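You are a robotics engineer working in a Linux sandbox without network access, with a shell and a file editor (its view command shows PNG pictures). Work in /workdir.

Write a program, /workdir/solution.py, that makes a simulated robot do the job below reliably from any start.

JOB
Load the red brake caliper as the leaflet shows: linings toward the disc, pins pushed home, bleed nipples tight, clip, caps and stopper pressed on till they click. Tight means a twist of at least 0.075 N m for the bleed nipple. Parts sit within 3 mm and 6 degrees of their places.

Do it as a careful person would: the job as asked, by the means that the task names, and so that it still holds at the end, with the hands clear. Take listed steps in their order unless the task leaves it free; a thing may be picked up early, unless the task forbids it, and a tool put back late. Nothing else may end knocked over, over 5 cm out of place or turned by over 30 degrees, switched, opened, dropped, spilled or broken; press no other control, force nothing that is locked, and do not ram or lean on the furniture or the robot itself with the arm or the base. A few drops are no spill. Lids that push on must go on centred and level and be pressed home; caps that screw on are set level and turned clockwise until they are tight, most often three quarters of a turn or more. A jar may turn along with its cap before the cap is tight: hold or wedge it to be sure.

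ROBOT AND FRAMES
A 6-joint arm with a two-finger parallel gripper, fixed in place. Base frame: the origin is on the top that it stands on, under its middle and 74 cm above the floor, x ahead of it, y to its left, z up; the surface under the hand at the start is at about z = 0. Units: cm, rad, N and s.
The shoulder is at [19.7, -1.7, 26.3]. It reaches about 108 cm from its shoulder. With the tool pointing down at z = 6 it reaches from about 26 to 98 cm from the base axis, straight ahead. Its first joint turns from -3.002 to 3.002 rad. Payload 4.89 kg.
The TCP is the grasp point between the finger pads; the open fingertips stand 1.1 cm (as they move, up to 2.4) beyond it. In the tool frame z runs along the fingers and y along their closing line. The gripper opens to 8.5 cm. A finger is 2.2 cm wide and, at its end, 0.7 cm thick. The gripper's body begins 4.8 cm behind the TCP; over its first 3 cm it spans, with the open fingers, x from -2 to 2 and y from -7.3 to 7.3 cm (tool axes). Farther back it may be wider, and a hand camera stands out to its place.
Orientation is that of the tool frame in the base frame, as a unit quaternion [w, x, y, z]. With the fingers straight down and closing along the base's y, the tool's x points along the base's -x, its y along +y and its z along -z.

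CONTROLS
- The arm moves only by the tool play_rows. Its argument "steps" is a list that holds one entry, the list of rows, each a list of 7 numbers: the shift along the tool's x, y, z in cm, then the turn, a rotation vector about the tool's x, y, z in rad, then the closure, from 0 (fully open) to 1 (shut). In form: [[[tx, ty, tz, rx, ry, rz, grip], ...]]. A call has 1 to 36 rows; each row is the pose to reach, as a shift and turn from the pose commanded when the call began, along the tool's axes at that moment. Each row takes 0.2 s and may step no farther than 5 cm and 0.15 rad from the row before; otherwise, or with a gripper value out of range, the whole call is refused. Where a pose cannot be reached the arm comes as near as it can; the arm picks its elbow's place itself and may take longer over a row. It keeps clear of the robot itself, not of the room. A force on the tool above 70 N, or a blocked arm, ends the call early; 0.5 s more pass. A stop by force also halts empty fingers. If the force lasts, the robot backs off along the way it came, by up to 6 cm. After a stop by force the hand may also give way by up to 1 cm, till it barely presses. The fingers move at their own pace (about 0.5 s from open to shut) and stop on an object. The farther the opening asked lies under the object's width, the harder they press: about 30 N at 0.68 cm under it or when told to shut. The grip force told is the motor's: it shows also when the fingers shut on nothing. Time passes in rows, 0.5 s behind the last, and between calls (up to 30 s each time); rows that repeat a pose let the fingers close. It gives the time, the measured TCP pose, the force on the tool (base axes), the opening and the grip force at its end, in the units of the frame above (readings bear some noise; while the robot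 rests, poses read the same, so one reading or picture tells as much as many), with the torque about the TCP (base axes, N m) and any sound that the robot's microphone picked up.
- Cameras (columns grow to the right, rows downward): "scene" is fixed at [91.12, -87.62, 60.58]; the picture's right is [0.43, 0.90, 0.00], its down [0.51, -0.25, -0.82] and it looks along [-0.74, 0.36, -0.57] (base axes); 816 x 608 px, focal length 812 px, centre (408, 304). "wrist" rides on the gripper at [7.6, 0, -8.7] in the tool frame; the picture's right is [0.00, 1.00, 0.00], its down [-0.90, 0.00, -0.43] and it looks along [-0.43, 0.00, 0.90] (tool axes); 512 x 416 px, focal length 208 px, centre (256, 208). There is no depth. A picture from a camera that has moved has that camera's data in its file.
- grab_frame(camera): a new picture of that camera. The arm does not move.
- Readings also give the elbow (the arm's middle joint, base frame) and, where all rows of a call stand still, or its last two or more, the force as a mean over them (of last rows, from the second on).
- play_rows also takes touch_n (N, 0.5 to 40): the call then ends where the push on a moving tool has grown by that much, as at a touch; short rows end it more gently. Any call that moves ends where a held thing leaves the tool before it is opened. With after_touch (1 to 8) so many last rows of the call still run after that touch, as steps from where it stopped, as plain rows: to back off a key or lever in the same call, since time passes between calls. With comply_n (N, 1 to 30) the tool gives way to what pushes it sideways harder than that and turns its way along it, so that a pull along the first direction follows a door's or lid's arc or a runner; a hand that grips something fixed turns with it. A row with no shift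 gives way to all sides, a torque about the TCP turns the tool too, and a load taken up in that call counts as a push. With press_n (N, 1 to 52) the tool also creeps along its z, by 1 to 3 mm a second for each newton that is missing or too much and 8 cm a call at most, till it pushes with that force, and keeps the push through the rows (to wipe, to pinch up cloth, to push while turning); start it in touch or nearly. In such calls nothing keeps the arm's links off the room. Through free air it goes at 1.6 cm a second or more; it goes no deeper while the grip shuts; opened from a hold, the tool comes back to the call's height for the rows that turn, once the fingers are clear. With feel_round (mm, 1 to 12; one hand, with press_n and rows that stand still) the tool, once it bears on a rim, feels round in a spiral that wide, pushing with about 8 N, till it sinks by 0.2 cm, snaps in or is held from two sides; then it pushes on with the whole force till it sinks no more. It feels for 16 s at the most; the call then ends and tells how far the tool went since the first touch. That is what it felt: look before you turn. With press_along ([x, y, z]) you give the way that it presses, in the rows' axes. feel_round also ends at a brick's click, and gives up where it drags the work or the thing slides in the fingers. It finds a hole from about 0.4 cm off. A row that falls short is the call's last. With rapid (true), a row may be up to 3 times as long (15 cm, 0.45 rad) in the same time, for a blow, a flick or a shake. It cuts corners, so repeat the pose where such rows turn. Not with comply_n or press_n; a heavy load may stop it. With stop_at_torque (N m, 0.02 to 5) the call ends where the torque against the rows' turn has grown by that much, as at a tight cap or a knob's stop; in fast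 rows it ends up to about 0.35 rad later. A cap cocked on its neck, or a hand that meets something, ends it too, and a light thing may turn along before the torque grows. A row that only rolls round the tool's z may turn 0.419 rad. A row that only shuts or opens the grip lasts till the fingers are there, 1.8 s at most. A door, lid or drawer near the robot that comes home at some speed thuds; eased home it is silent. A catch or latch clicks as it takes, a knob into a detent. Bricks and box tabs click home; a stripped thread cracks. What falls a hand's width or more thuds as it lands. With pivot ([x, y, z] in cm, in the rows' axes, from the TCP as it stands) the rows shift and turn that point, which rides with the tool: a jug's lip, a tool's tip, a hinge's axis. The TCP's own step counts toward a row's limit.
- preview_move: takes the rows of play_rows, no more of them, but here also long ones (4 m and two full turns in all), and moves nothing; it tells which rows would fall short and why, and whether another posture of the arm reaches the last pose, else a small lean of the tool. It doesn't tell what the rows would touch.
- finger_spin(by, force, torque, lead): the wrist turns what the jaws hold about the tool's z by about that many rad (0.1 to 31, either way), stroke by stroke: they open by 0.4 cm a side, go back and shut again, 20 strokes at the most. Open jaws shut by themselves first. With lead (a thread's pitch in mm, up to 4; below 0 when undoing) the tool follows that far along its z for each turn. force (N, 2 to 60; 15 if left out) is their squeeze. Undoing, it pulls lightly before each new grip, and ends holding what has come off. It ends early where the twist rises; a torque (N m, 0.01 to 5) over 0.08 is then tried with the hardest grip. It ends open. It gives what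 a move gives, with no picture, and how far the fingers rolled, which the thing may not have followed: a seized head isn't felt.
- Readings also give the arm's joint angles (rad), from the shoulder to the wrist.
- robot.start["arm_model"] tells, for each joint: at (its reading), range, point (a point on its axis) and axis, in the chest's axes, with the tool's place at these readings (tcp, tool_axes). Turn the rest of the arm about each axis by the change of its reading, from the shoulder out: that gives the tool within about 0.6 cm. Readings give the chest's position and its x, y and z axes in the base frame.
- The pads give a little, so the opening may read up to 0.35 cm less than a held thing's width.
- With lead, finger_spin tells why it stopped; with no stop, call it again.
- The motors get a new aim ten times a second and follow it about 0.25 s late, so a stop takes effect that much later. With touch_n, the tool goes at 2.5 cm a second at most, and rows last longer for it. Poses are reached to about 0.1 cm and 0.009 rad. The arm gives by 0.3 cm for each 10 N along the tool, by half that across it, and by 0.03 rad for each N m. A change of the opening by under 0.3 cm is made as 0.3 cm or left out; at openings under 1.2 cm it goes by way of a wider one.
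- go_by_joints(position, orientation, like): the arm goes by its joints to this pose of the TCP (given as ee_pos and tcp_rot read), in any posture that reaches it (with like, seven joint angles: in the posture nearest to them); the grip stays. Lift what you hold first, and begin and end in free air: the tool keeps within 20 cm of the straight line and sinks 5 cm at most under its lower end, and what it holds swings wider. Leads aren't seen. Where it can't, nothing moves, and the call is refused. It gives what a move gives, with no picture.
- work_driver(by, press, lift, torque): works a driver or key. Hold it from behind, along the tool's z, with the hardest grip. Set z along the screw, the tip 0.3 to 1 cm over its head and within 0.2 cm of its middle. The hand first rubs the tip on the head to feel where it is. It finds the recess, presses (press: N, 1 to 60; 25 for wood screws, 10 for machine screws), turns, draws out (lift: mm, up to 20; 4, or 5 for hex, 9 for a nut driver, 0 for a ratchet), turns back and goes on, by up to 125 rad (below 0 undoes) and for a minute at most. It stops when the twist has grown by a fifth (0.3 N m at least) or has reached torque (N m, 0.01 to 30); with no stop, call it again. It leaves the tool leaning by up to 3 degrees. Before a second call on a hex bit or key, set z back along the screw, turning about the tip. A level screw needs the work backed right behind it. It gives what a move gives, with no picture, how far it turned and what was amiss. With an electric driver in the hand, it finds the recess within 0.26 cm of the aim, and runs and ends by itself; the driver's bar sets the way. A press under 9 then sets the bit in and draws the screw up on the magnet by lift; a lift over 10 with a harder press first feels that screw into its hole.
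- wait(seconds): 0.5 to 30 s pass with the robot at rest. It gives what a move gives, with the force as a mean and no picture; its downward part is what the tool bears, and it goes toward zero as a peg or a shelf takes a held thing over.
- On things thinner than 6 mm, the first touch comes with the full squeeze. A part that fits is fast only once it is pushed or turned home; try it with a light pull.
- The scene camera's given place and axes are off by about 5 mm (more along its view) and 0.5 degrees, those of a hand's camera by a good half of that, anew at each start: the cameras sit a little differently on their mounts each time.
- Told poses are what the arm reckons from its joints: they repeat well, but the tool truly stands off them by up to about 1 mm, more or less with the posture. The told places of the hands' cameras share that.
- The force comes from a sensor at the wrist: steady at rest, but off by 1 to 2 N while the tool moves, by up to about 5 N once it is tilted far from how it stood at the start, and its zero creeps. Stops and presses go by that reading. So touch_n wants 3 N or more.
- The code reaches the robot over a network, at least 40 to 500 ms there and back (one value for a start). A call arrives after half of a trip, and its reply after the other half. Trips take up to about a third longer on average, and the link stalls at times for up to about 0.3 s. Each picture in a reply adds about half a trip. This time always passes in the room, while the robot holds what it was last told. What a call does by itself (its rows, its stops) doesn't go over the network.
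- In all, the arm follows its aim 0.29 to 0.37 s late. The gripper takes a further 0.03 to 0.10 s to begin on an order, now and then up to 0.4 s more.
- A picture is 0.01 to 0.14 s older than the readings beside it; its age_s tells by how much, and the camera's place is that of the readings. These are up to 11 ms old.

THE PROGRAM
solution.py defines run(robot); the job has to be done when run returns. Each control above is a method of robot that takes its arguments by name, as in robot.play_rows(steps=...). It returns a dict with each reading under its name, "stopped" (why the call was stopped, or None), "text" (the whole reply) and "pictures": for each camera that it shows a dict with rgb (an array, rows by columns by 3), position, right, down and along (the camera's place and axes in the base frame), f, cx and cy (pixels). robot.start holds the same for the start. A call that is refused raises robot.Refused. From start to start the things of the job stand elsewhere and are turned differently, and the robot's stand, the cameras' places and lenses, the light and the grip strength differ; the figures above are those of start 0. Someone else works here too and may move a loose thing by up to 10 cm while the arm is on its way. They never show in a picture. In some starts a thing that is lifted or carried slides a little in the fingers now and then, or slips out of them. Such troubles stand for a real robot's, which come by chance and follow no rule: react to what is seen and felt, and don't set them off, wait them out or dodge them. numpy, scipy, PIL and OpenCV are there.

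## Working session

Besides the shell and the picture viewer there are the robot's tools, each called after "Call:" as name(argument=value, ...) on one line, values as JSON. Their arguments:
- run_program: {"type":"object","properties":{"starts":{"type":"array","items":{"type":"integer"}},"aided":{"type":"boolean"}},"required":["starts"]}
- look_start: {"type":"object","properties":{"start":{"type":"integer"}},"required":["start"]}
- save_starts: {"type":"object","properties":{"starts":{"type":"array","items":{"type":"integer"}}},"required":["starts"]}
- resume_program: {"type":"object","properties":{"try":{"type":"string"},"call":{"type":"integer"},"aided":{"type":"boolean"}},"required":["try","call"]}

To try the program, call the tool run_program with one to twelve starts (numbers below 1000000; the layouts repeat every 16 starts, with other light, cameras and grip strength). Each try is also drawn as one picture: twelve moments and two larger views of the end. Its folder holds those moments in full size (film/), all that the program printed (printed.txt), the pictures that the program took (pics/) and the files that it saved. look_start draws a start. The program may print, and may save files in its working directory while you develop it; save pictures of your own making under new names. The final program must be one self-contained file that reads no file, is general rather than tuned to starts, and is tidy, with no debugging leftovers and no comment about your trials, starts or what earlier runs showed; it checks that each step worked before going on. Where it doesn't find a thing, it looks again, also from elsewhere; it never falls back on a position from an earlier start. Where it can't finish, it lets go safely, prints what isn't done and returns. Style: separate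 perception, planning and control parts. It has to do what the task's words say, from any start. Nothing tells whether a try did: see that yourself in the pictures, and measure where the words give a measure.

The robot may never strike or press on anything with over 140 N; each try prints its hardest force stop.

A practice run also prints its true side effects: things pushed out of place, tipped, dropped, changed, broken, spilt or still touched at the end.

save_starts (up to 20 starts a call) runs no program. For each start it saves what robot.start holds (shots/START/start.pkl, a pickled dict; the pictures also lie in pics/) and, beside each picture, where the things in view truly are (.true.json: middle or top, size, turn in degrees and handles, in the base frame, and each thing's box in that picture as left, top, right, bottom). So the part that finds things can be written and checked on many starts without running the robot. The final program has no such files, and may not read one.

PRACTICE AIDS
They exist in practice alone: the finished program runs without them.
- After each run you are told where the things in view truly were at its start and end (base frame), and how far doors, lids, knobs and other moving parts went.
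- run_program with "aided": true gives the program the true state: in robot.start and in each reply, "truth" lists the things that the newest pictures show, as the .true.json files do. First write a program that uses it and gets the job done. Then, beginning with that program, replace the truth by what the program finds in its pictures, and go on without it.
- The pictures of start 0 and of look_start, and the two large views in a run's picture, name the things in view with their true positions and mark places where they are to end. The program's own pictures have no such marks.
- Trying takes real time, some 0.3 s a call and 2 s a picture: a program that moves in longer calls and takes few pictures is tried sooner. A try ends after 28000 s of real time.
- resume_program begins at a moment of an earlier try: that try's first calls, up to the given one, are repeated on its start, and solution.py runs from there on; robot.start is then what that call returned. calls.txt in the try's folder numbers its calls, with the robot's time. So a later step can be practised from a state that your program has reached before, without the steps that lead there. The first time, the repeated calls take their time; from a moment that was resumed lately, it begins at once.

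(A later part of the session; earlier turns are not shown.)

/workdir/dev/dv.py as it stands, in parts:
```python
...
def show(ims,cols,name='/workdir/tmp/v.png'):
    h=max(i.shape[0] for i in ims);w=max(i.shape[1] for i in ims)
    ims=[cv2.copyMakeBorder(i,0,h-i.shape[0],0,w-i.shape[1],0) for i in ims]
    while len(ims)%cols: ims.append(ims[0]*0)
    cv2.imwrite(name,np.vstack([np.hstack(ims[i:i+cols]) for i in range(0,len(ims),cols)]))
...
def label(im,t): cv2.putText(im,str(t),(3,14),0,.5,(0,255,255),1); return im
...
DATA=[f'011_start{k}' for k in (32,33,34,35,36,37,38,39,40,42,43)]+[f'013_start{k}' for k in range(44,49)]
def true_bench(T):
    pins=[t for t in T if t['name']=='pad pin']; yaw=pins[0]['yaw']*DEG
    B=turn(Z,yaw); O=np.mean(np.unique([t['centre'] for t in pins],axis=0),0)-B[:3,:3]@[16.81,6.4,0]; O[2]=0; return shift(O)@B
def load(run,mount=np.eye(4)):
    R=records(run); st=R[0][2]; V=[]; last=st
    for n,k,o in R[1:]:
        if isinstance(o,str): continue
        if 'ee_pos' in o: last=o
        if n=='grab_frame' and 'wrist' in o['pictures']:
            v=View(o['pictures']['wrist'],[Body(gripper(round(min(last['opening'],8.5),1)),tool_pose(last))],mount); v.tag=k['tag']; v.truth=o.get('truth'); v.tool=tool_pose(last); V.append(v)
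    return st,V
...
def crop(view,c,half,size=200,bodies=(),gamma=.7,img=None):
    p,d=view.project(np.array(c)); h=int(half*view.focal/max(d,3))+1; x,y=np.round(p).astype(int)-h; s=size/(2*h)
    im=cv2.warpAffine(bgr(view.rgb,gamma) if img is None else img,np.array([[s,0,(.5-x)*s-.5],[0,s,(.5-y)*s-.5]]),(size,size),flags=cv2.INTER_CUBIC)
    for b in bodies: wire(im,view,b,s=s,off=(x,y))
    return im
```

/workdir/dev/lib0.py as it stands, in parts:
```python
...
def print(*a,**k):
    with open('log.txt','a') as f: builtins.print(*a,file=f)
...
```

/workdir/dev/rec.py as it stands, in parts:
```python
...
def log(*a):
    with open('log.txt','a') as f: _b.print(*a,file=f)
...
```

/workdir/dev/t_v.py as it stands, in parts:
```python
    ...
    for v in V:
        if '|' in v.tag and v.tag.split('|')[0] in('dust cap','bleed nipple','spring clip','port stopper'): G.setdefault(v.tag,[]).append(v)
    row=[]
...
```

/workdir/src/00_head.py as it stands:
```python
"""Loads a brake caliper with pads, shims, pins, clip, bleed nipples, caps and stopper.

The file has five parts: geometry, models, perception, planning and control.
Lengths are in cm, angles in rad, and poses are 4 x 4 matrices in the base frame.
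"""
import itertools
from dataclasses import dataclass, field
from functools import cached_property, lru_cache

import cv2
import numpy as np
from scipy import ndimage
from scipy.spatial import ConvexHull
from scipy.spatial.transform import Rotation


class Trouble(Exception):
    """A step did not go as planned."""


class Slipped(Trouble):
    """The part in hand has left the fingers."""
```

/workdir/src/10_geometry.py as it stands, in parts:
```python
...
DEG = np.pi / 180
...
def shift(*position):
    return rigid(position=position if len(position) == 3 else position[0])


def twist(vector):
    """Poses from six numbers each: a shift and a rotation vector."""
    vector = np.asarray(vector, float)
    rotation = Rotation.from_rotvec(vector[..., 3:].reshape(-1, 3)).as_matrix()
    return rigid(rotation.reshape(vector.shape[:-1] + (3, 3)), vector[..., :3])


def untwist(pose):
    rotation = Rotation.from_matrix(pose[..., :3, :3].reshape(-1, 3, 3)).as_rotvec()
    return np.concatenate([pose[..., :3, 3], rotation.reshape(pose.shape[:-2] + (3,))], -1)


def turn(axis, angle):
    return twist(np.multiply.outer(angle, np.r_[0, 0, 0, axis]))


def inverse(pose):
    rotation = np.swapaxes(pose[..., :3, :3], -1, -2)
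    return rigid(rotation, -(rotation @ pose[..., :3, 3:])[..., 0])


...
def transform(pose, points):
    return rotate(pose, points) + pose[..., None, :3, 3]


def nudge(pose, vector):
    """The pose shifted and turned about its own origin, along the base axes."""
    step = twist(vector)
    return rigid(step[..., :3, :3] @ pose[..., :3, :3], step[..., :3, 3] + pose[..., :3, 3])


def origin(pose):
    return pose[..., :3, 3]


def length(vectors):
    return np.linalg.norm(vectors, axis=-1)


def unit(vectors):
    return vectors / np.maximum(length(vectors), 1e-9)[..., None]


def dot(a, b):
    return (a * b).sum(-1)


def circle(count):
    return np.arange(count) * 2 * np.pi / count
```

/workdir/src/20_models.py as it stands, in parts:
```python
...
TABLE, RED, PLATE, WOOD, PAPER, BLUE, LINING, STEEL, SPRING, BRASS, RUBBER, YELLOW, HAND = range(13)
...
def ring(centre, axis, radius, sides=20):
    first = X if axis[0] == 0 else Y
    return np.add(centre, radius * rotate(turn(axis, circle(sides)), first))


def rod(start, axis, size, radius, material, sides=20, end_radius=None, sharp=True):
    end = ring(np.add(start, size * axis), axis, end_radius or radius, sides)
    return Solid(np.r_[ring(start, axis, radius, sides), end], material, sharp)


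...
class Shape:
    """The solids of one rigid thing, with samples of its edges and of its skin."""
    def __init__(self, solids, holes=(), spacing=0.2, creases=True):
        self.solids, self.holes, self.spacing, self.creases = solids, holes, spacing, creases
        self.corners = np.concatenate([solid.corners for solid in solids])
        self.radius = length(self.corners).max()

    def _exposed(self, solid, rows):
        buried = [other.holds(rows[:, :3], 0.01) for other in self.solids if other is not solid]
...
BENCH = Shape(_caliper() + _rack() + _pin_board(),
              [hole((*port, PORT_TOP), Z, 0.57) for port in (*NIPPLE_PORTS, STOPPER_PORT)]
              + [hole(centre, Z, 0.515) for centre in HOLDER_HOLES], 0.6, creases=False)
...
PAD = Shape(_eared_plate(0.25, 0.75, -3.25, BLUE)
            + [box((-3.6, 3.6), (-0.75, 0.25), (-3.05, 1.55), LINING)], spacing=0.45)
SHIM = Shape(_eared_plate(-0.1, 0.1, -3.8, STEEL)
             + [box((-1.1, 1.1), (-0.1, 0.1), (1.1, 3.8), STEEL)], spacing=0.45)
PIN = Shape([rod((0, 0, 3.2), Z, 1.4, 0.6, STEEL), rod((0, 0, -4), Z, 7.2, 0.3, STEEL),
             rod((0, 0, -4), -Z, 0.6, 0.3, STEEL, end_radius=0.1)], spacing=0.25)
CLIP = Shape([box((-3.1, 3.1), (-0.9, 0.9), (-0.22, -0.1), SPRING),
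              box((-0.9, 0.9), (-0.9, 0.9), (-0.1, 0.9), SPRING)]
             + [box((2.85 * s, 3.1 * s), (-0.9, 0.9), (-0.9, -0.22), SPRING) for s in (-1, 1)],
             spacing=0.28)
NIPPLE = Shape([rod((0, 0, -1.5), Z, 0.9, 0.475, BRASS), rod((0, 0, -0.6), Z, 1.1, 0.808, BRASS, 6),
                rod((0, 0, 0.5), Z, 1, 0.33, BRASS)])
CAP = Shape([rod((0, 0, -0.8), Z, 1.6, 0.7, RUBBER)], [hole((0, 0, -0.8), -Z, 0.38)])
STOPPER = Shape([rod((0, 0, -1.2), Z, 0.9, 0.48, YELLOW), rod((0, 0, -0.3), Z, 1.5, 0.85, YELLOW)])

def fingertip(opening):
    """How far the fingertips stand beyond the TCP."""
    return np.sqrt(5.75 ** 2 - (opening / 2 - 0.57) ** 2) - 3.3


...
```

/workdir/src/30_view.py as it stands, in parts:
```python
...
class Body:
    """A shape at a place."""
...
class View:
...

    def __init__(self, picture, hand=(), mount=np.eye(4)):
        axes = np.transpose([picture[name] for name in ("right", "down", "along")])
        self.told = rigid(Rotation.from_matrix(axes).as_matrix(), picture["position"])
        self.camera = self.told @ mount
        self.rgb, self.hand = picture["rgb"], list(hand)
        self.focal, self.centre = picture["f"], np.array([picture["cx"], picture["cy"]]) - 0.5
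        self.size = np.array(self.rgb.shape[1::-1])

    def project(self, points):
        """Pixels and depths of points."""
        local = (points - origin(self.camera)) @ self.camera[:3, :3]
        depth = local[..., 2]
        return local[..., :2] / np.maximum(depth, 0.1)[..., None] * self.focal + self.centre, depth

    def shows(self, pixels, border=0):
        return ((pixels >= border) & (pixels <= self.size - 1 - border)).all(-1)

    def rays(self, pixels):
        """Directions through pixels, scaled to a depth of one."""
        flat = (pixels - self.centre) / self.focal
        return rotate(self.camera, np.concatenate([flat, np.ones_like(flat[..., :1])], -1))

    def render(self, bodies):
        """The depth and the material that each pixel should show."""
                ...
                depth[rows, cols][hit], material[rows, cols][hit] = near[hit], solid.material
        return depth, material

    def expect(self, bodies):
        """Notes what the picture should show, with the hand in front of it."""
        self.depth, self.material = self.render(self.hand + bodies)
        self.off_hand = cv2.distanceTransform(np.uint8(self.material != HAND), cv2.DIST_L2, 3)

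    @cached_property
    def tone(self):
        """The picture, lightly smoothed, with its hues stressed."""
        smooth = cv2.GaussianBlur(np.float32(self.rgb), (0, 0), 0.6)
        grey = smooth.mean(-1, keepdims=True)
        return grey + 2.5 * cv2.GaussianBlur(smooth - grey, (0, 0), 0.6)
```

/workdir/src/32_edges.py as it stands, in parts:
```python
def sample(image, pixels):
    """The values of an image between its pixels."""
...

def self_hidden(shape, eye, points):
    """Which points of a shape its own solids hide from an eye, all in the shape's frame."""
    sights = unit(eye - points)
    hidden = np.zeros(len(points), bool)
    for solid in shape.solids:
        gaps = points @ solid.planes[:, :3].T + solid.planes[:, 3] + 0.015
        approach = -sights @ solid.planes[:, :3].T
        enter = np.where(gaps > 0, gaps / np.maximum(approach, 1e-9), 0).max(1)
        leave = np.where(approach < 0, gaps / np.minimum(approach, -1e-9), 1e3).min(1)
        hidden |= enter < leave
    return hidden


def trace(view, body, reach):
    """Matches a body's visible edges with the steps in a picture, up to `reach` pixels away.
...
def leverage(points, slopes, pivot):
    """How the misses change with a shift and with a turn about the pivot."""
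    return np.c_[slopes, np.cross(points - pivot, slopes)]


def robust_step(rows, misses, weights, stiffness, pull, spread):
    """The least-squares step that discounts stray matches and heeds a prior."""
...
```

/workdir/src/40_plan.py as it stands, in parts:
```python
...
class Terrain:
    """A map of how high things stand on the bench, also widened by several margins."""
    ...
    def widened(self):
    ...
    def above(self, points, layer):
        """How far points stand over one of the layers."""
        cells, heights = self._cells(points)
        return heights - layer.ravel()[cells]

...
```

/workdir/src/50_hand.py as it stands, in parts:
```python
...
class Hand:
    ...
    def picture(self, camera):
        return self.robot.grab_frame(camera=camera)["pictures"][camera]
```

View /workdir/tmp/v.png

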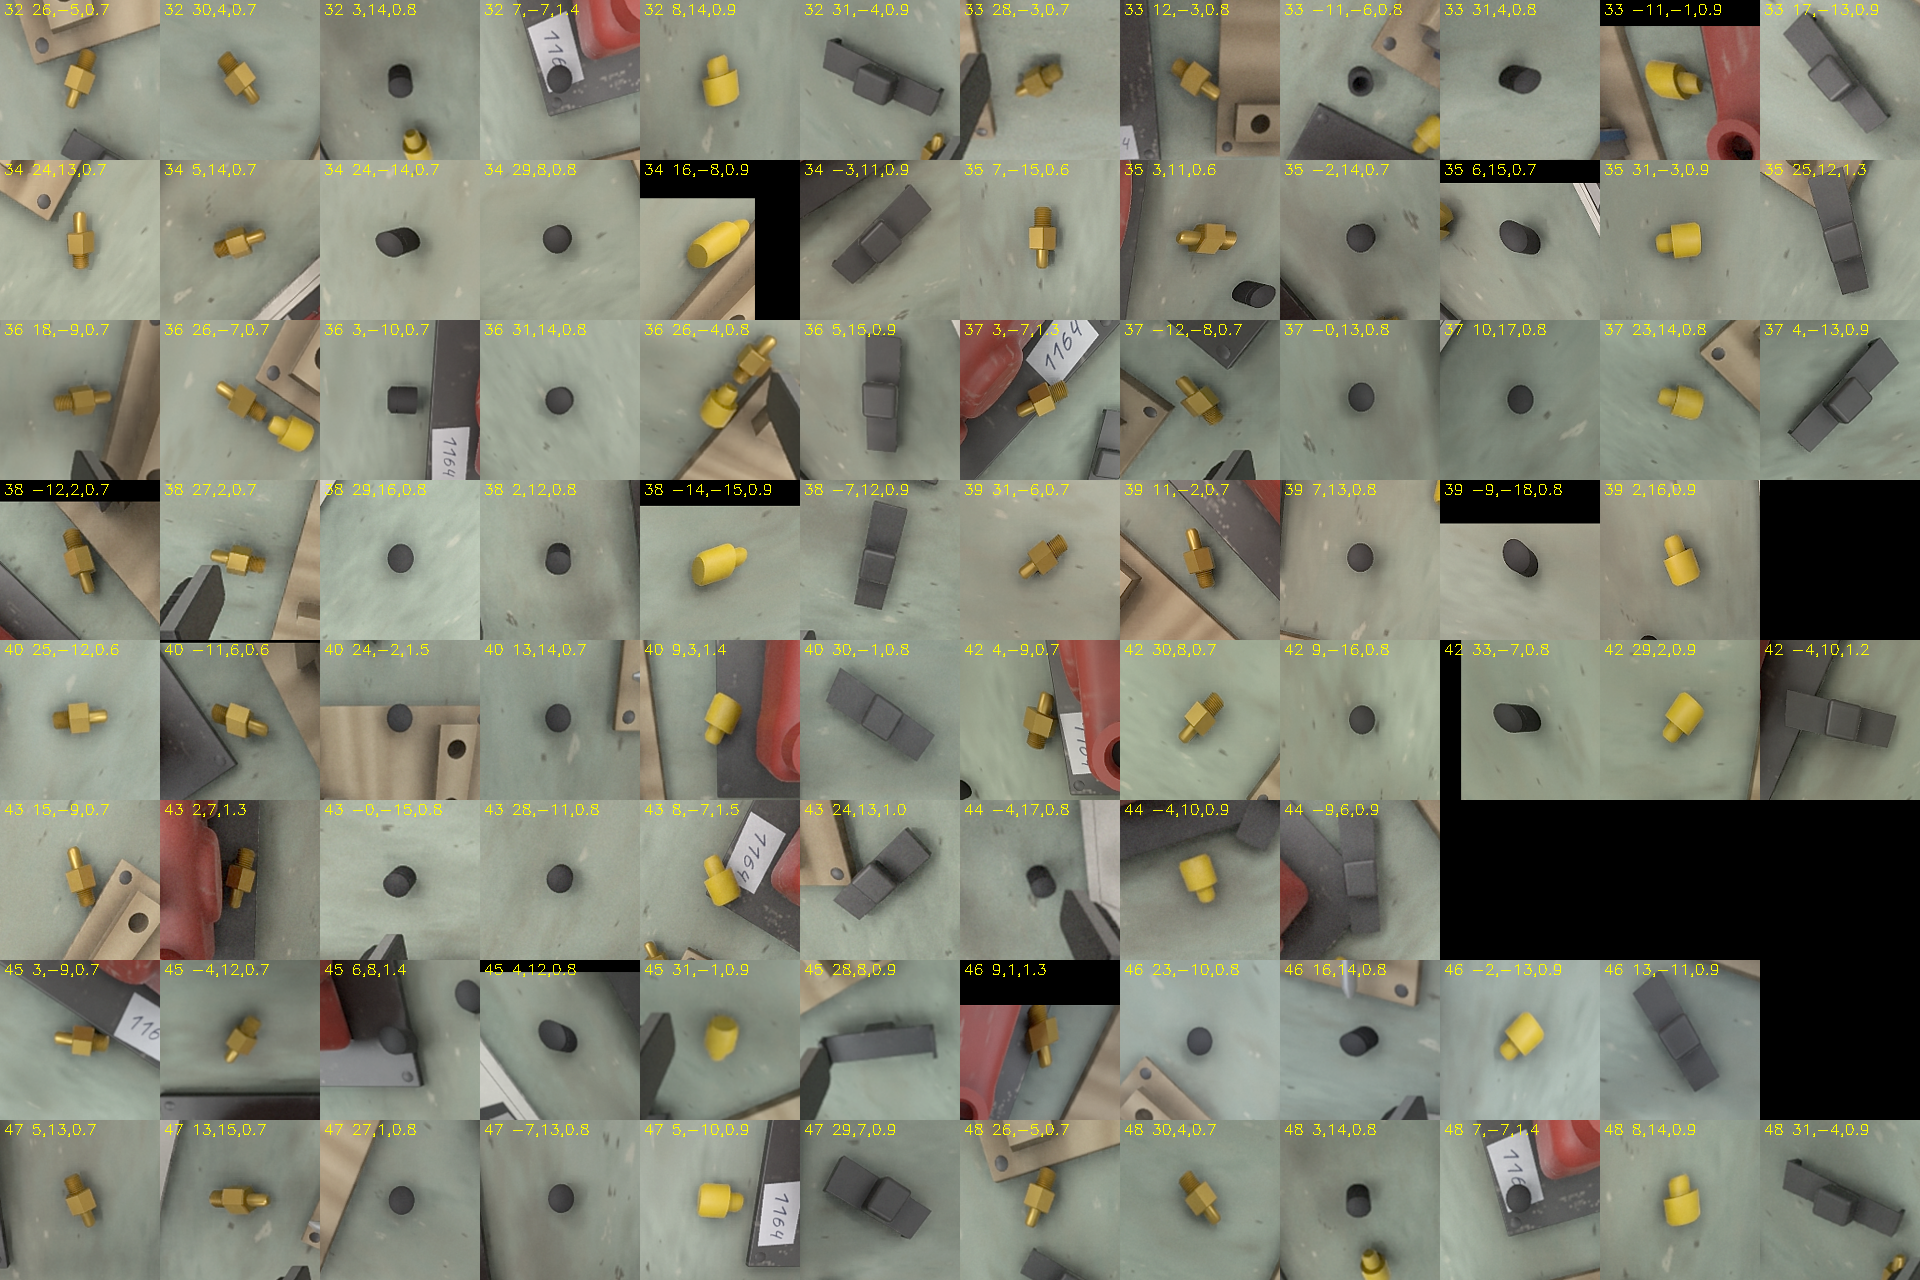

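```bash
cd /workdir && python3 - <<'E'
s=open('src/30_view.py').read()
s=s.replace('''    def __init__(self, picture, hand=(), mount=np.eye(4)):
''','''    def __init__(self, picture, hand=(), mount=np.eye(4), table=None):
''').replace('''        self.rgb, self.hand = picture["rgb"], list(hand)
''','''        self.rgb, self.hand, self.table = picture["rgb"], list(hand), table
''').replace('''    def project(self, points):
''','''    def window(self, centre, radius):
        """The piece of the picture around a point, or None if that is out of sight."""
        pixel, depth = self.project(centre)
        if depth < 2 or not self.shows(pixel):
            return None
        half = radius * self.focal / depth * length(self.rays(pixel)) + 8
        low = np.maximum(pixel - half, 0).astype(int)
        piece = copy.copy(self)
        piece.rgb = self.rgb[low[1]:int(pixel[1] + half), low[0]:int(pixel[0] + half)]
        piece.centre, piece.size = self.centre - low, np.array(piece.rgb.shape[1::-1])
        return piece

    def project(self, points):
''')
a=s.index('    def expect(')
s=s[:a]+'''    def expect(self, bodies):
        """Notes what the picture should show, with the hand in front of it."""
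        self.depth, self.material = self.render(self.hand + bodies)
        self.off_hand = cv2.distanceTransform(np.uint8(self.material != HAND), cv2.DIST_L2, 3)
        smooth = cv2.GaussianBlur(np.float32(self.rgb), (0, 0), 0.6)
        grey = smooth.mean(-1, keepdims=True)
        self.tone = grey + 2.5 * cv2.GaussianBlur(smooth - grey, (0, 0), 0.6)
        return self


'''
open('src/30_view.py','w').write(s)
s=open('src/00_head.py').read().replace('import itertools','import copy\nimport itertools'); open('src/00_head.py','w').write(s)
s=open('src/32_edges.py').read()
s=s.replace('''def self_hidden(shape, eye, points):
    """Which points of a shape its own solids hide from an eye, all in the shape's frame."""
    sights = unit(eye - points)
    hidden = np.zeros(len(points), bool)
    for solid in shape.solids:
        gaps = points @ solid.planes[:, :3].T + solid.planes[:, 3] + 0.015
        approach = -sights @ solid.planes[:, :3].T
        enter = np.where(gaps > 0, gaps / np.maximum(approach, 1e-9), 0).max(1)
        leave = np.where(approach < 0, gaps / np.minimum(approach, -1e-9), 1e3).min(1)
        hidden |= enter < leave
    return hidden
''','''def self_hidden(shape, eye, points):
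    """Which points of a shape its own solids hide from an eye, all in the shape's frame."""
    sights = unit(eye - points)
    hidden = np.zeros(len(points), bool)
    for solid in shape.solids:
        gaps = points @ solid.planes[:, :3].T + solid.planes[:, 3] + 0.015
        approach = -sights @ solid.planes[:, :3].T
        enter = np.where(gaps > 0, gaps / np.maximum(approach, 1e-9), 0).max(1)
        leave = np.where(approach < 0, gaps / np.minimum(approach, -1e-9), 1e3).min(1)
        hidden |= (enter < leave) & (enter > 0)
    return hidden
''')
s+='''def polish(body, views, spread, reaches=(3, 2, 2)):
    """Draws a body onto the edges in the pictures; `spread` tells how far it may be off.

    Tells which share of its visible edges then lies on a step in the pictures.
    """
    before, stiffness, agreement = body.pose, np.linalg.inv(spread), 0
    for reach in reaches:
        points, slopes, misses, weights = map(
            np.concatenate, zip(*[trace(view, body, reach) for view in views]))
        pull = np.r_[origin(before) - origin(body.pose), untwist(before @ inverse(body.pose))[3:]]
        step, agreement = robust_step(leverage(points, slopes, origin(body.pose)), misses, weights,
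                                      stiffness, pull, reach)
        body.pose = nudge(body.pose, step)
    return agreement


'''
open('src/32_edges.py','w').write(s)
E
cat > src/34_parts.py <<'E'
# Per material, the mean and the spread of three logarithms taken relative to the table:
# brightness, red over green, and green over blue.
COLOURS = {TABLE: ((0, 0, 0), (0.25, 0.025, 0.022)),
           RED: ((-0.75, 0.8, 0), (0.5, 0.28, 0.07)),
           PLATE: ((-0.8, 0.08, -0.09), (0.38, 0.05, 0.035)),
           WOOD: ((-0.3, 0.19, 0.12), (0.42, 0.03, 0.035)),
           PAPER: ((0.3, 0.06, -0.13), (0.25, 0.03, 0.04)),
           BLUE: ((-0.8, -0.22, -0.38), (0.4, 0.11, 0.1)),
           LINING: ((-0.4, 0.1, -0.05), (0.33, 0.025, 0.025)),
           STEEL: ((-0.1, 0.07, -0.08), (0.5, 0.04, 0.06)),
           SPRING: ((-0.65, 0.06, -0.1), (0.28, 0.025, 0.03)),
           BRASS: ((-0.35, 0.3, 0.68), (0.38, 0.06, 0.14)),
           RUBBER: ((-1.05, 0.06, -0.1), (0.27, 0.03, 0.03)),
           YELLOW: ((-0.1, 0.245, 1.0), (0.33, 0.035, 0.2)),
           HAND: ((-1.0, 0.06, -0.04), (0.55, 0.05, 0.06))}


def table_colour(views, bench):
    """The colour of the table round the bench, in pictures whose expectation is known."""
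    spots = transform(bench, np.mgrid[-30:31, -20:15, :1].reshape(3, -1).T)
    colours = []
    for view in views:
        pixels = view.project(spots)[0]
        cols, rows = pixels[view.shows(pixels)].astype(int).T
        colours.append(view.rgb[rows, cols][view.material[rows, cols] == TABLE])
    return np.median(np.concatenate(colours), 0)


def evidence(view, materials):
    """Per material and pixel, from -1 to 1: is it that material rather than the expected one?"""
    smooth = cv2.GaussianBlur(np.float32(view.rgb), (0, 0), 0.8)
    red, green, blue = cv2.split(np.log(smooth / np.float32(view.table) + 0.08))
    hues = (red + green + blue) / 3, red - green, green - blue

    def likeness(material):
        return -sum(((hue - mean) / spread) ** 2 / 2 + float(np.log(spread))
                    for hue, mean, spread in zip(hues, *COLOURS[material]))

    rival = np.zeros_like(red)
    for other in np.unique(view.material):
        near = cv2.dilate(np.uint8(view.material == other), np.ones((5, 5), np.uint8))
        rival = np.maximum(rival, near * likeness(other))
    return [np.clip((likeness(material) - rival) / 3, -1, 1) for material in materials]


def grain(image, blur):
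    """How clearly each pixel lies on an edge, times the cosine and sine of twice its heading."""
    dx, dy = (cv2.Sobel(image, -1, k, 1 - k, scale=1 / 8) for k in (1, 0))
    noise = 0.16 * (image.mean(-1) + 10)
    xx, yy, xy = (cv2.GaussianBlur(dot(a, b), (0, 0), 0.7) for a, b in ((dx, dx), (dy, dy), (dx, dy)))
    strength = np.sqrt(xx + yy)
    ridge = (strength / (cv2.dilate(strength, np.ones((5, 5), np.uint8)) + 1e-3)) ** 2
    return [cv2.GaussianBlur(part * ridge / (xx + yy + noise), (0, 0), blur)
            for part in (yy - xx, -2 * xy)]


@lru_cache(maxsize=None)
def outlooks(shape):
    """A thinned set of skin and edge samples, and from which directions each is in sight."""
    steps = np.arange(0.5, 150)
    rise, round_ = 1 - steps / 75, steps * 2.399963
    directions = np.c_[np.sqrt(1 - rise ** 2)[:, None] * np.c_[np.cos(round_), np.sin(round_)], rise]
    skin = shape.skin[np.linspace(0, len(shape.skin) - 1, 200).astype(int)]
    sights = [np.array([~self_hidden(shape, 20 * direction, rows[:, :3]) for direction in directions])
              for rows in (skin, shape.edges)]
    return directions, skin, *sights


class Clues:
    """Tells how well a shape at each of many poses would explain one picture."""

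    def __init__(self, view, shape):
        self.view, self.shape = view, shape
        self.directions, self.skin, self.skin_seen, self.edges_seen = outlooks(shape)
        self.materials = np.unique(self.skin[:, 6]).astype(int)
        depth = view.depth * (view.off_hand > 2)
        self.colours = [cv2.merge([cv2.GaussianBlur(layer, (0, 0), 0.8), depth])
                        for layer in evidence(view, self.materials)]
        self.grain = cv2.merge(grain(view.tone, 0.8) + [depth])

    def _project(self, local, points):
        x, y, z = np.moveaxis(np.float32(local[:, :3] @ np.c_[points, np.ones(len(points))].T), 1, 0)
        scale = np.float32(self.view.focal) / np.maximum(z, 1)
        return x * scale + float(self.view.centre[0]), y * scale + float(self.view.centre[1]), z

    def weigh(self, poses):
        """Per pose: the colour evidence, the area in sight, the edge evidence, their length."""
        local = inverse(self.view.camera) @ poses
        eyes = origin(inverse(local))
        side = np.argmax(eyes @ self.directions.T, 1)

        def facing(rows, k):
            return np.float32(eyes @ rows[:, k:k + 3].T - dot(rows[:, :3], rows[:, k:k + 3]))

        agree = area = 0
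        for material, image in zip(self.materials, self.colours):
            own = self.skin[:, 6] == material
            x, y, z = self._project(local, self.skin[own, :3])
            found = cv2.remap(image, x, y, cv2.INTER_LINEAR)
            size = (np.maximum(facing(self.skin[own], 3), 0) / np.maximum(z, 1) ** 3
                    * (found[..., 1] > z - 0.4) * self.skin_seen[:, own][side])
            agree, area = agree + dot(size, found[..., 0]), area + size.sum(1)
        patch = (self.view.focal * self.shape.spacing) ** 2 * len(self.shape.skin) / len(self.skin)
        edges = self.shape.edges
        x, y, z = self._project(local, edges[:, :3])
        dx, dy, _ = self._project(local, edges[:, :3] + edges[:, 3:6] * edges[:, 12:13])
        dx, dy, found = dx - x, dy - y, cv2.remap(self.grain, x, y, cv2.INTER_LINEAR)
        first, second = facing(edges, 6) > 0, facing(edges, 9) > 0
        drawn = (((first != second) | (first & (edges[:, 13] > 0)))
                 & (found[..., 2] > z - 0.4) & self.edges_seen[side])
        span = np.hypot(dx, dy) + 1e-6
        match = (found[..., 0] * (dx * dx - dy * dy) + found[..., 1] * 2 * dx * dy) / span
        return np.stack([agree * patch, area * patch, dot(match, drawn), dot(span, drawn)], -1)


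def merit(clues, poses):
    """The support for each pose in all pictures, in pixels, and the most that it could get."""
    agree, area, match, span = sum(clue.weigh(poses) for clue in clues).T
    worth = 1.2 * np.sqrt(area.mean() / len(clues)) ** 0.7
    return agree + worth * (match - 0.15 * span), area + worth * 0.5 * span + 1


def best_views(views, centre, radius, bodies, count):
    """Windows round a point in the pictures that show it best."""
    windows = []
    for view in sorted(views, key=lambda view: length(origin(view.camera) - centre)):
        window = view.window(centre, radius)
        if window and len(windows) < count:
            pixels, depths = window.project(centre + 0.5 * np.r_[np.eye(3), -np.eye(3)[:2]])
            if (sample(window.expect(bodies).depth, pixels) > depths - 0.5).mean() > 0.5:
                windows.append(window)
    return windows


def lying_poses(shape, terrain, centre, scatter, count, dice):
    """Random ways in which a shape may have come to rest near a point."""
    sides = np.r_[turn(X, circle(4)), turn(Y, np.array([-90, 90]) * DEG)]
    lean = dice.normal(size=(count, 3)) * dice.choice([0.03, 0.1, 0.5], (count, 1))
    poses = (twist(np.c_[centre + scatter * dice.normal(size=(count, 3)), lean])
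             @ turn(Z, dice.uniform(0, 2 * np.pi, count)) @ sides[dice.integers(6, size=count)])
    poses[:, 2, 3] -= terrain.above(transform(poses, shape.feet), terrain.narrowed).min(1)
    return poses


def locate(shape, windows, terrain, seeds):
    """Climbs from the seeds to the pose that best explains the pictures. Also rates it, up to 1."""
    clues, dice = [Clues(window, shape) for window in windows], np.random.default_rng(0)

    def rate(poses):
        support, most = merit(clues, poses)
        feet = transform(poses, shape.feet)
        sunk = np.maximum(-terrain.above(feet, terrain.narrowed).min(1) - 0.05, 0)
        afloat = np.maximum(terrain.above(feet, terrain.widened[2]).min(1) - 0.05, 0)
        return support - most.mean() * (0.5 * np.minimum(sunk, 1.5) + 0.2 * np.minimum(afloat, 1))

    poses, scores = seeds, rate(seeds)
    for count, stride in zip((32, 32, 16, 16, 8, 8, 8, 4, 4, 4), np.geomspace(0.3, 0.04, 10)):
        kept = distinct(shape, poses[np.argsort(-scores)], count)
        sizes = stride * np.r_[1, 1, 0.5, np.full(3, 1.5 / shape.radius)] * shape.radius ** 0.4
        steps = dice.normal(size=(len(kept), 320 // count, 6)) * sizes
        steps *= dice.random(steps.shape) < 0.6
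        steps[:, 0] = 0
        tried = nudge(kept[:, None], steps)
        rated = rate(tried.reshape(-1, 4, 4)).reshape(len(kept), -1)
        poses, scores = tried[np.arange(len(kept)), rated.argmax(1)], rated.max(1)
    bodies = [Body(shape, pose) for pose in poses]
    for body in bodies:
        polish(body, windows, np.diag([0.2] * 3 + [0.1] * 3) ** 2)
    poses = np.array([body.pose for body in bodies])
    scores, most = rate(poses), merit(clues, poses)[1]
    return poses[scores.argmax()], scores.max() / most[scores.argmax()]


def distinct(shape, poses, count):
    """The first poses of a list, leaving out those that nearly repeat an earlier one."""
    marks = np.c_[origin(poses) / shape.radius, poses[:, :3, 2]]
    if not shape.round:
        marks = np.c_[marks, poses[:, :3, 1]]
    free, kept = np.ones(len(poses), bool), []
    while free.any() and len(kept) < count:
        kept.append(free.argmax())
        free &= length(marks - marks[kept[-1]]) > 0.45
    return poses[kept]


E
python3 - <<'E'
s=open('/workdir/src/20_models.py').read()
s=s.replace('''        self.radius = length(self.corners).max()
''','''        self.radius = length(self.corners).max()
        self.round = max(np.ptp(self.corners[:, :2], axis=0)) < 2
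''').replace('''    @cached_property
    def skin(self):''','''    @cached_property
    def feet(self):
        """Points on which the thing may rest."""
        outer = self.corners[ConvexHull(self.corners).vertices]
        return np.r_[outer[::len(outer) // 40 + 1], self.skin[::len(self.skin) // 30, :3]]

    @cached_property
    def skin(self):''')
open('/workdir/src/20_models.py','w').write(s)
E
cat >> dev/dv.py <<'E'
SH={'dust cap':CAP,'bleed nipple':NIPPLE,'spring clip':CLIP,'port stopper':STOPPER,'caliper pad':PAD,'pad shim':SHIM,'pad pin':PIN}
def setup(run):
    m,P=pickle.load(open('/workdir/tmp/cal.pkl','rb'))[run]; st,V=load(run,m); B=P
    fixed=[Body(BENCH,P)]+[Body(PAD,B@shift(-18.5,v,4.05)) for v in(-4.1,.7)]+[Body(SHIM,B@shift(-18.5,v,4.6)) for v in(5.7,9.9)]+[Body(PIN,B@shift(u,6.4,2.3)@turn(X,np.pi/2)) for u in(15,18.6)]
    tb=table_colour([copy.copy(v).expect(fixed) for v in V if v.tag in('top','cal')],B)
    for v in V: v.table=tb
    return st,V,B,fixed
E
cat > dev/t_loc.py <<'E'
from dv import *
ims=[]; res={}
for run in DATA:
    st,V,B,fixed=setup(run); G={}; ter=Terrain(B,fixed); T=true_bench(st['truth'])
    for v in V:
        if '|' in v.tag and v.tag.split('|')[0] in('dust cap','bleed nipple','spring clip','port stopper'): G.setdefault(v.tag,[]).append(v)
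    row=[]
    for t in sorted(G):
        n,c=t.split('|'); c=transform(B@inverse(T),np.array([eval(c)]))[0]; sh=SH[n]; t0=time.time()
        W=best_views(G[t],c,sh.radius+1.5,fixed,4)
        if not W: print('no view',run,t); continue
        pose,q=locate(sh,W,ter,lying_poses(sh,ter,c+[.3,.2,0],.3,1000,np.random.default_rng(1)))
        e=origin(pose)-c; res[run,t]=(pose,q,e,time.time()-t0)
        row.append(label(crop(G[t][len(G[t])//2],c,sh.radius+.8,160,[Body(sh,pose)]),'%s q%.2f e%.2f'%(run[-2:],q,length(e))))
        cv2.putText(row[-1],'tilt %.0f n%d'%(np.arccos(pose[2,2])/DEG,len(W)),(3,155),0,.5,(0,255,255),1)
    ims+=(row+[row[0]*0]*6)[:6]
show(ims,12); print(np.mean([r[3] for r in res.values()]))
pickle.dump(res,open('/workdir/tmp/loc.pkl','wb'))
E
cd dev && time python3 t_loc.py
```

```text
0.23390693978948907
real	0m25.733s
user	0m37.928s
sys	0m0.764s
```

View /workdir/tmp/v.png

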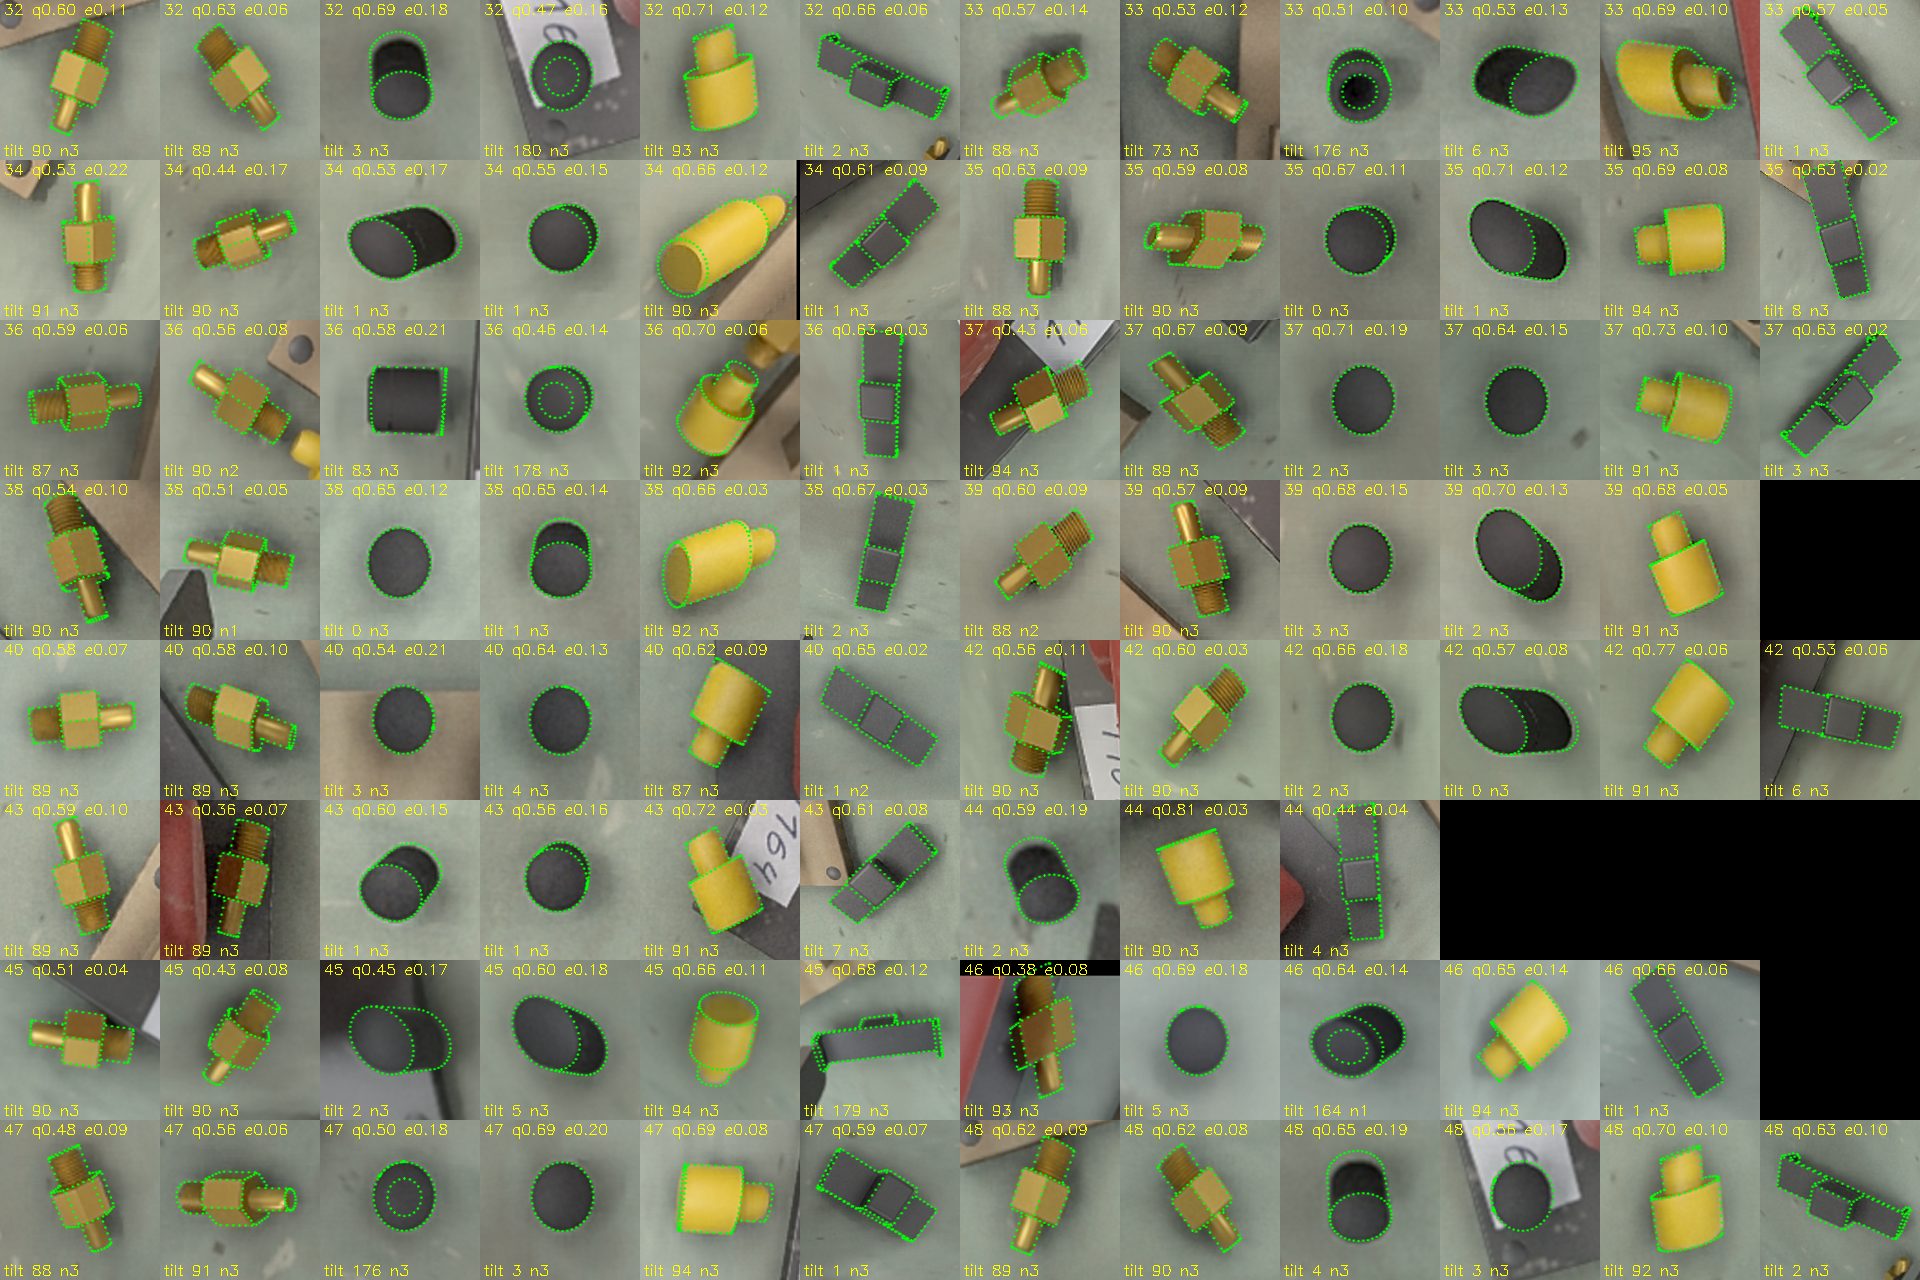

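```bash
cd /workdir/dev && cat > t_v.py <<'E'
from dv import *
res=pickle.load(open('/workdir/tmp/loc.pkl','rb')); items={}; ims=[]
for run in DATA[::2]+['011_start33']:
    st,V,B,fixed=setup(run)
    for (r,t),(pose,q,e,_) in res.items():
        if r!=run: continue
        n=t.split('|')[0]; W=best_views([v for v in V if v.tag==t],origin(pose),SH[n].radius+1.5,fixed,4)
        if n=='dust cap' and run[-2:] in('36','33'):
            for v in W: ims.append(crop(v,origin(pose),1.5,160,gamma=.5))
        if len(W)==3: items.setdefault(n,[]).append((pose,origin(pose)-e,W))
show(ims,6)
def test(n,sh,tag):
    E=[];A=[]
    for pose,c,W in items[n]:
        if n=='dust cap' and pose[2,2]<-.5: pose=pose@turn(X,np.pi)
        b=Body(sh,pose); A.append(polish(b,W,np.diag([.2]*3+[.1]*3)**2,(3,2,2,2))); d=origin(b.pose)-c; E.append([d[2],d@b.pose[:3,2],length(d[:2])])
    print(n,tag,'agree %.3f'%np.mean(A),'z,axial,xy',np.mean(E,0),np.std(E,0))
for r in(.64,.67,.7):
    for h in(1.4,1.5,1.6): test('dust cap',Shape([rod((0,0,-h/2),Z,h,r,RUBBER)]),(r,h))
for r,r2,h,L in((.85,.48,1.5,2.4),(.83,.48,1.5,2.4),(.85,.5,1.5,2.4),(.85,.48,1.5,2.3),(.85,.48,1.4,2.3),(.85,.48,1.4,2.4),(.85,.48,1.6,2.4)): test('port stopper',Shape([rod((0,0,-L/2),Z,L-h,r2,YELLOW),rod((0,0,L/2-h),Z,h,r,YELLOW)]),(r,r2,h,L))
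for a,b,c,rt,rh,rp in((.9,1.1,1,.475,.808,.33),(.9,1,1.1,.475,.808,.33),(1,1,1,.475,.808,.33),(.8,1.1,1.1,.475,.808,.33),(.9,1.1,1,.5,.808,.33),(.9,1.1,1,.475,.75,.33),(.9,1.1,1,.475,.808,.3),(.9,1.1,.9,.475,.808,.33)): test('bleed nipple',Shape([rod((0,0,-1.5),Z,a,rt,BRASS),rod((0,0,a-1.5),Z,b,rh,BRASS,6),rod((0,0,a+b-1.5),Z,c,rp,BRASS)]),(a,b,c,rt,rh,rp))
test('spring clip',CLIP,'')
E
python3 t_v.py
```

```text
dust cap (0.64, 1.4) agree 0.365 z,axial,xy [-0.027 -0.026  0.074] [0.086 0.087 0.042]
dust cap (0.64, 1.5) agree 0.383 z,axial,xy [-0.02  -0.018  0.07 ] [0.065 0.067 0.03 ]
dust cap (0.64, 1.6) agree 0.376 z,axial,xy [-0.039 -0.036  0.072] [0.065 0.073 0.031]
dust cap (0.67, 1.4) agree 0.472 z,axial,xy [-0.007 -0.006  0.064] [0.06  0.062 0.03 ]
dust cap (0.67, 1.5) agree 0.503 z,axial,xy [-0.031 -0.028  0.065] [0.058 0.065 0.029]
dust cap (0.67, 1.6) agree 0.458 z,axial,xy [-0.075 -0.071  0.077] [0.066 0.083 0.037]
dust cap (0.7, 1.4) agree 0.719 z,axial,xy [-0.028 -0.026  0.067] [0.061 0.066 0.026]
dust cap (0.7, 1.5) agree 0.635 z,axial,xy [-0.076 -0.072  0.077] [0.068 0.083 0.034]
dust cap (0.7, 1.6) agree 0.622 z,axial,xy [-0.124 -0.118  0.083] [0.073 0.098 0.041]
port stopper (0.85, 0.48, 1.5, 2.4) agree 0.492 z,axial,xy [-0.002 -0.046  0.07 ] [0.031 0.05  0.035]
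port stopper (0.83, 0.48, 1.5, 2.4) agree 0.463 z,axial,xy [ 0.021 -0.051  0.075] [0.034 0.05  0.032]
port stopper (0.85, 0.5, 1.5, 2.4) agree 0.483 z,axial,xy [-0.004 -0.052  0.076] [0.03  0.05  0.032]
port stopper (0.85, 0.48, 1.5, 2.3) agree 0.499 z,axial,xy [ 0.003 -0.01   0.053] [0.033 0.039 0.02 ]
port stopper (0.85, 0.48, 1.4, 2.3) agree 0.497 z,axial,xy [ 0.006 -0.045  0.07 ] [0.04  0.057 0.043]
port stopper (0.85, 0.48, 1.4, 2.4) agree 0.507 z,axial,xy [-0.006 -0.08   0.099] [0.074 0.074 0.06 ]
port stopper (0.85, 0.48, 1.6, 2.4) agree 0.446 z,axial,xy [-0.009 -0.013  0.076] [0.052 0.073 0.037]
bleed nipple (0.9, 1.1, 1, 0.475, 0.808, 0.33) agree 0.437 z,axial,xy [0.033 0.056 0.084] [0.043 0.045 0.042]
bleed nipple (0.9, 1, 1.1, 0.475, 0.808, 0.33) agree 0.479 z,axial,xy [0.048 0.085 0.1  ] [0.036 0.04  0.045]
bleed nipple (1, 1, 1, 0.475, 0.808, 0.33) agree 0.480 z,axial,xy [0.044 0.001 0.064] [0.039 0.049 0.045]
bleed nipple (0.8, 1.1, 1.1, 0.475, 0.808, 0.33) agree 0.440 z,axial,xy [0.043 0.114 0.125] [0.039 0.036 0.044]
bleed nipple (0.9, 1.1, 1, 0.5, 0.808, 0.33) agree 0.415 z,axial,xy [0.028 0.06  0.087] [0.047 0.046 0.043]
bleed nipple (0.9, 1.1, 1, 0.475, 0.75, 0.33) agree 0.342 z,axial,xy [0.049 0.049 0.077] [0.038 0.046 0.049]
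bleed nipple (0.9, 1.1, 1, 0.475, 0.808, 0.3) agree 0.419 z,axial,xy [0.031 0.054 0.082] [0.043 0.044 0.043]
bleed nipple (0.9, 1.1, 0.9, 0.475, 0.808, 0.33) agree 0.457 z,axial,xy [0.04  0.069 0.088] [0.039 0.042 0.046]
spring clip  agree 0.463 z,axial,xy [ 0.016 -0.002  0.057] [0.028 0.033 0.025]
```

View /workdir/tmp/v.png

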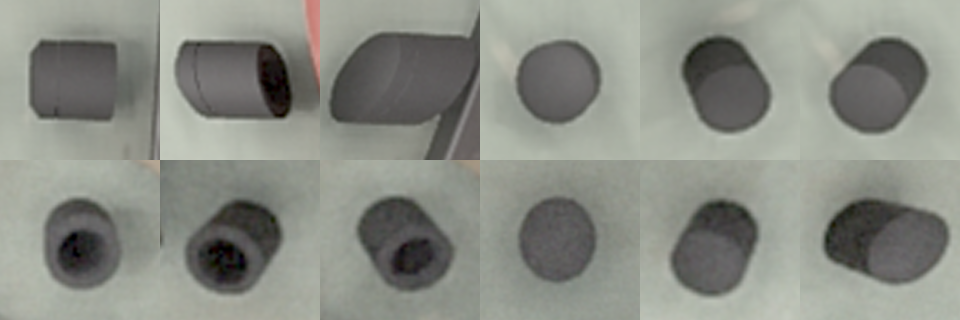

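```bash
cd /workdir && python3 - <<'E'
s=open('src/20_models.py').read()
a=s.index('NIPPLE = Shape'); b=s.index('def fingertip')
s=s[:a]+'''NIPPLE = Shape([rod((0, 0, -1.5), Z, 1, 0.475, BRASS), rod((0, 0, -0.5), Z, 1, 0.808, BRASS, 6),
                rod((0, 0, 0.5), Z, 0.95, 0.33, BRASS)])
CAP = Shape([rod((0, 0, -0.72), Z, 1.44, 0.7, RUBBER)])
STOPPER = Shape([rod((0, 0, -1.15), Z, 0.85, 0.48, YELLOW), rod((0, 0, -0.3), Z, 1.45, 0.85, YELLOW)])


'''+s[b:]
open('src/20_models.py','w').write(s)
E
cd dev; cat > t_v.py <<'E'
from dv import *
res=pickle.load(open('/workdir/tmp/loc.pkl','rb')); side=[]; 
for run in DATA:
    st,V,B,fixed=setup(run)
    for (r,t),(pose,q,e,_) in res.items():
        if r!=run or not t.startswith('dust'): continue
        W=best_views([v for v in V if '|' in v.tag or v.tag=='survey'],origin(pose),2.5,fixed,6); b=Body(CAP,pose); polish(b,W,np.diag([.2]*3+[.1]*3)**2); pose=b.pose; o=[]
        for v in W:
            g=v.tone.mean(-1)/v.table.mean(); s=unit(origin(v.camera)-origin(pose)); c=s@pose[:3,2]; sg=np.sign(c)
            f=lambda r:np.median(sample(g,v.project(transform(pose,ring((0,0,.72*sg),Z,r)))[0]))
            o.append('%+.1f:%.2f/%.2f'%(c,f(.15),f(.56)))
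            if abs(pose[2,2])>.9 and abs(c)<.85: side.append(sample(g,v.project(origin(pose)+.7*unit(s*[1,1,0])-.15*Z)[0][None])[0])
        if run[-2:] in('33','36','44','45'): print(run[-2:],'%.1f'%pose[2,2],*o)
        elif min(eval(x.split(':')[1]) for x in o)<.85: print('   ',run[-2:],*o)
print(np.percentile(side,[0,5,25,50,95]))
E
python3 t_v.py
```

```text
33 -1.0 -1.0:0.05/0.30 -0.9:0.03/0.41 -0.9:0.02/0.28 -0.9:0.02/0.23 -0.8:0.06/0.21 -0.8:0.03/0.33
33 1.0 +1.0:0.26/0.23 +1.0:0.21/0.19 +0.8:0.28/0.27 +0.8:0.31/0.27 +0.7:0.34/0.37 +1.0:0.36/0.36
36 -0.0 -0.0:0.30/0.28 +0.5:0.01/0.07 -0.6:0.20/0.20 +0.0:0.45/0.46 -0.3:0.26/0.33 -0.3:0.25/0.34
36 -1.0 -1.0:0.34/0.28 -0.9:0.26/0.24 -0.9:0.31/0.28 -0.6:0.28/0.27 -0.6:0.29/0.28 -1.0:0.30/0.26
    38 +1.0:0.33/0.30 +0.9:0.31/0.27 +0.8:0.26/0.23 +0.6:0.30/0.27 +0.8:0.28/0.33 +0.5:0.36/0.34
44 1.0 +1.0:0.28/0.24 +0.9:0.31/0.28 +0.8:0.29/0.28 +0.8:0.30/0.29 +0.8:0.31/0.28 +0.8:0.24/0.25
45 1.0 +1.0:0.27/0.22 +1.0:0.28/0.24 +0.9:0.26/0.23 +1.0:0.24/0.22 +0.9:0.35/0.27 +0.8:0.30/0.24
45 1.0 +0.9:0.27/0.24 +1.0:0.35/0.30 +0.9:0.25/0.23 +0.9:0.29/0.27 +0.9:0.25/0.24 +0.9:0.29/0.27
    46 -0.9:0.32/0.26 -0.9:0.31/0.29 -0.8:0.29/0.32 -0.8:0.31/0.29 -1.0:0.34/0.37 -0.7:0.35/0.46
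[0.056 0.063 0.095 0.106 0.15 ]
```

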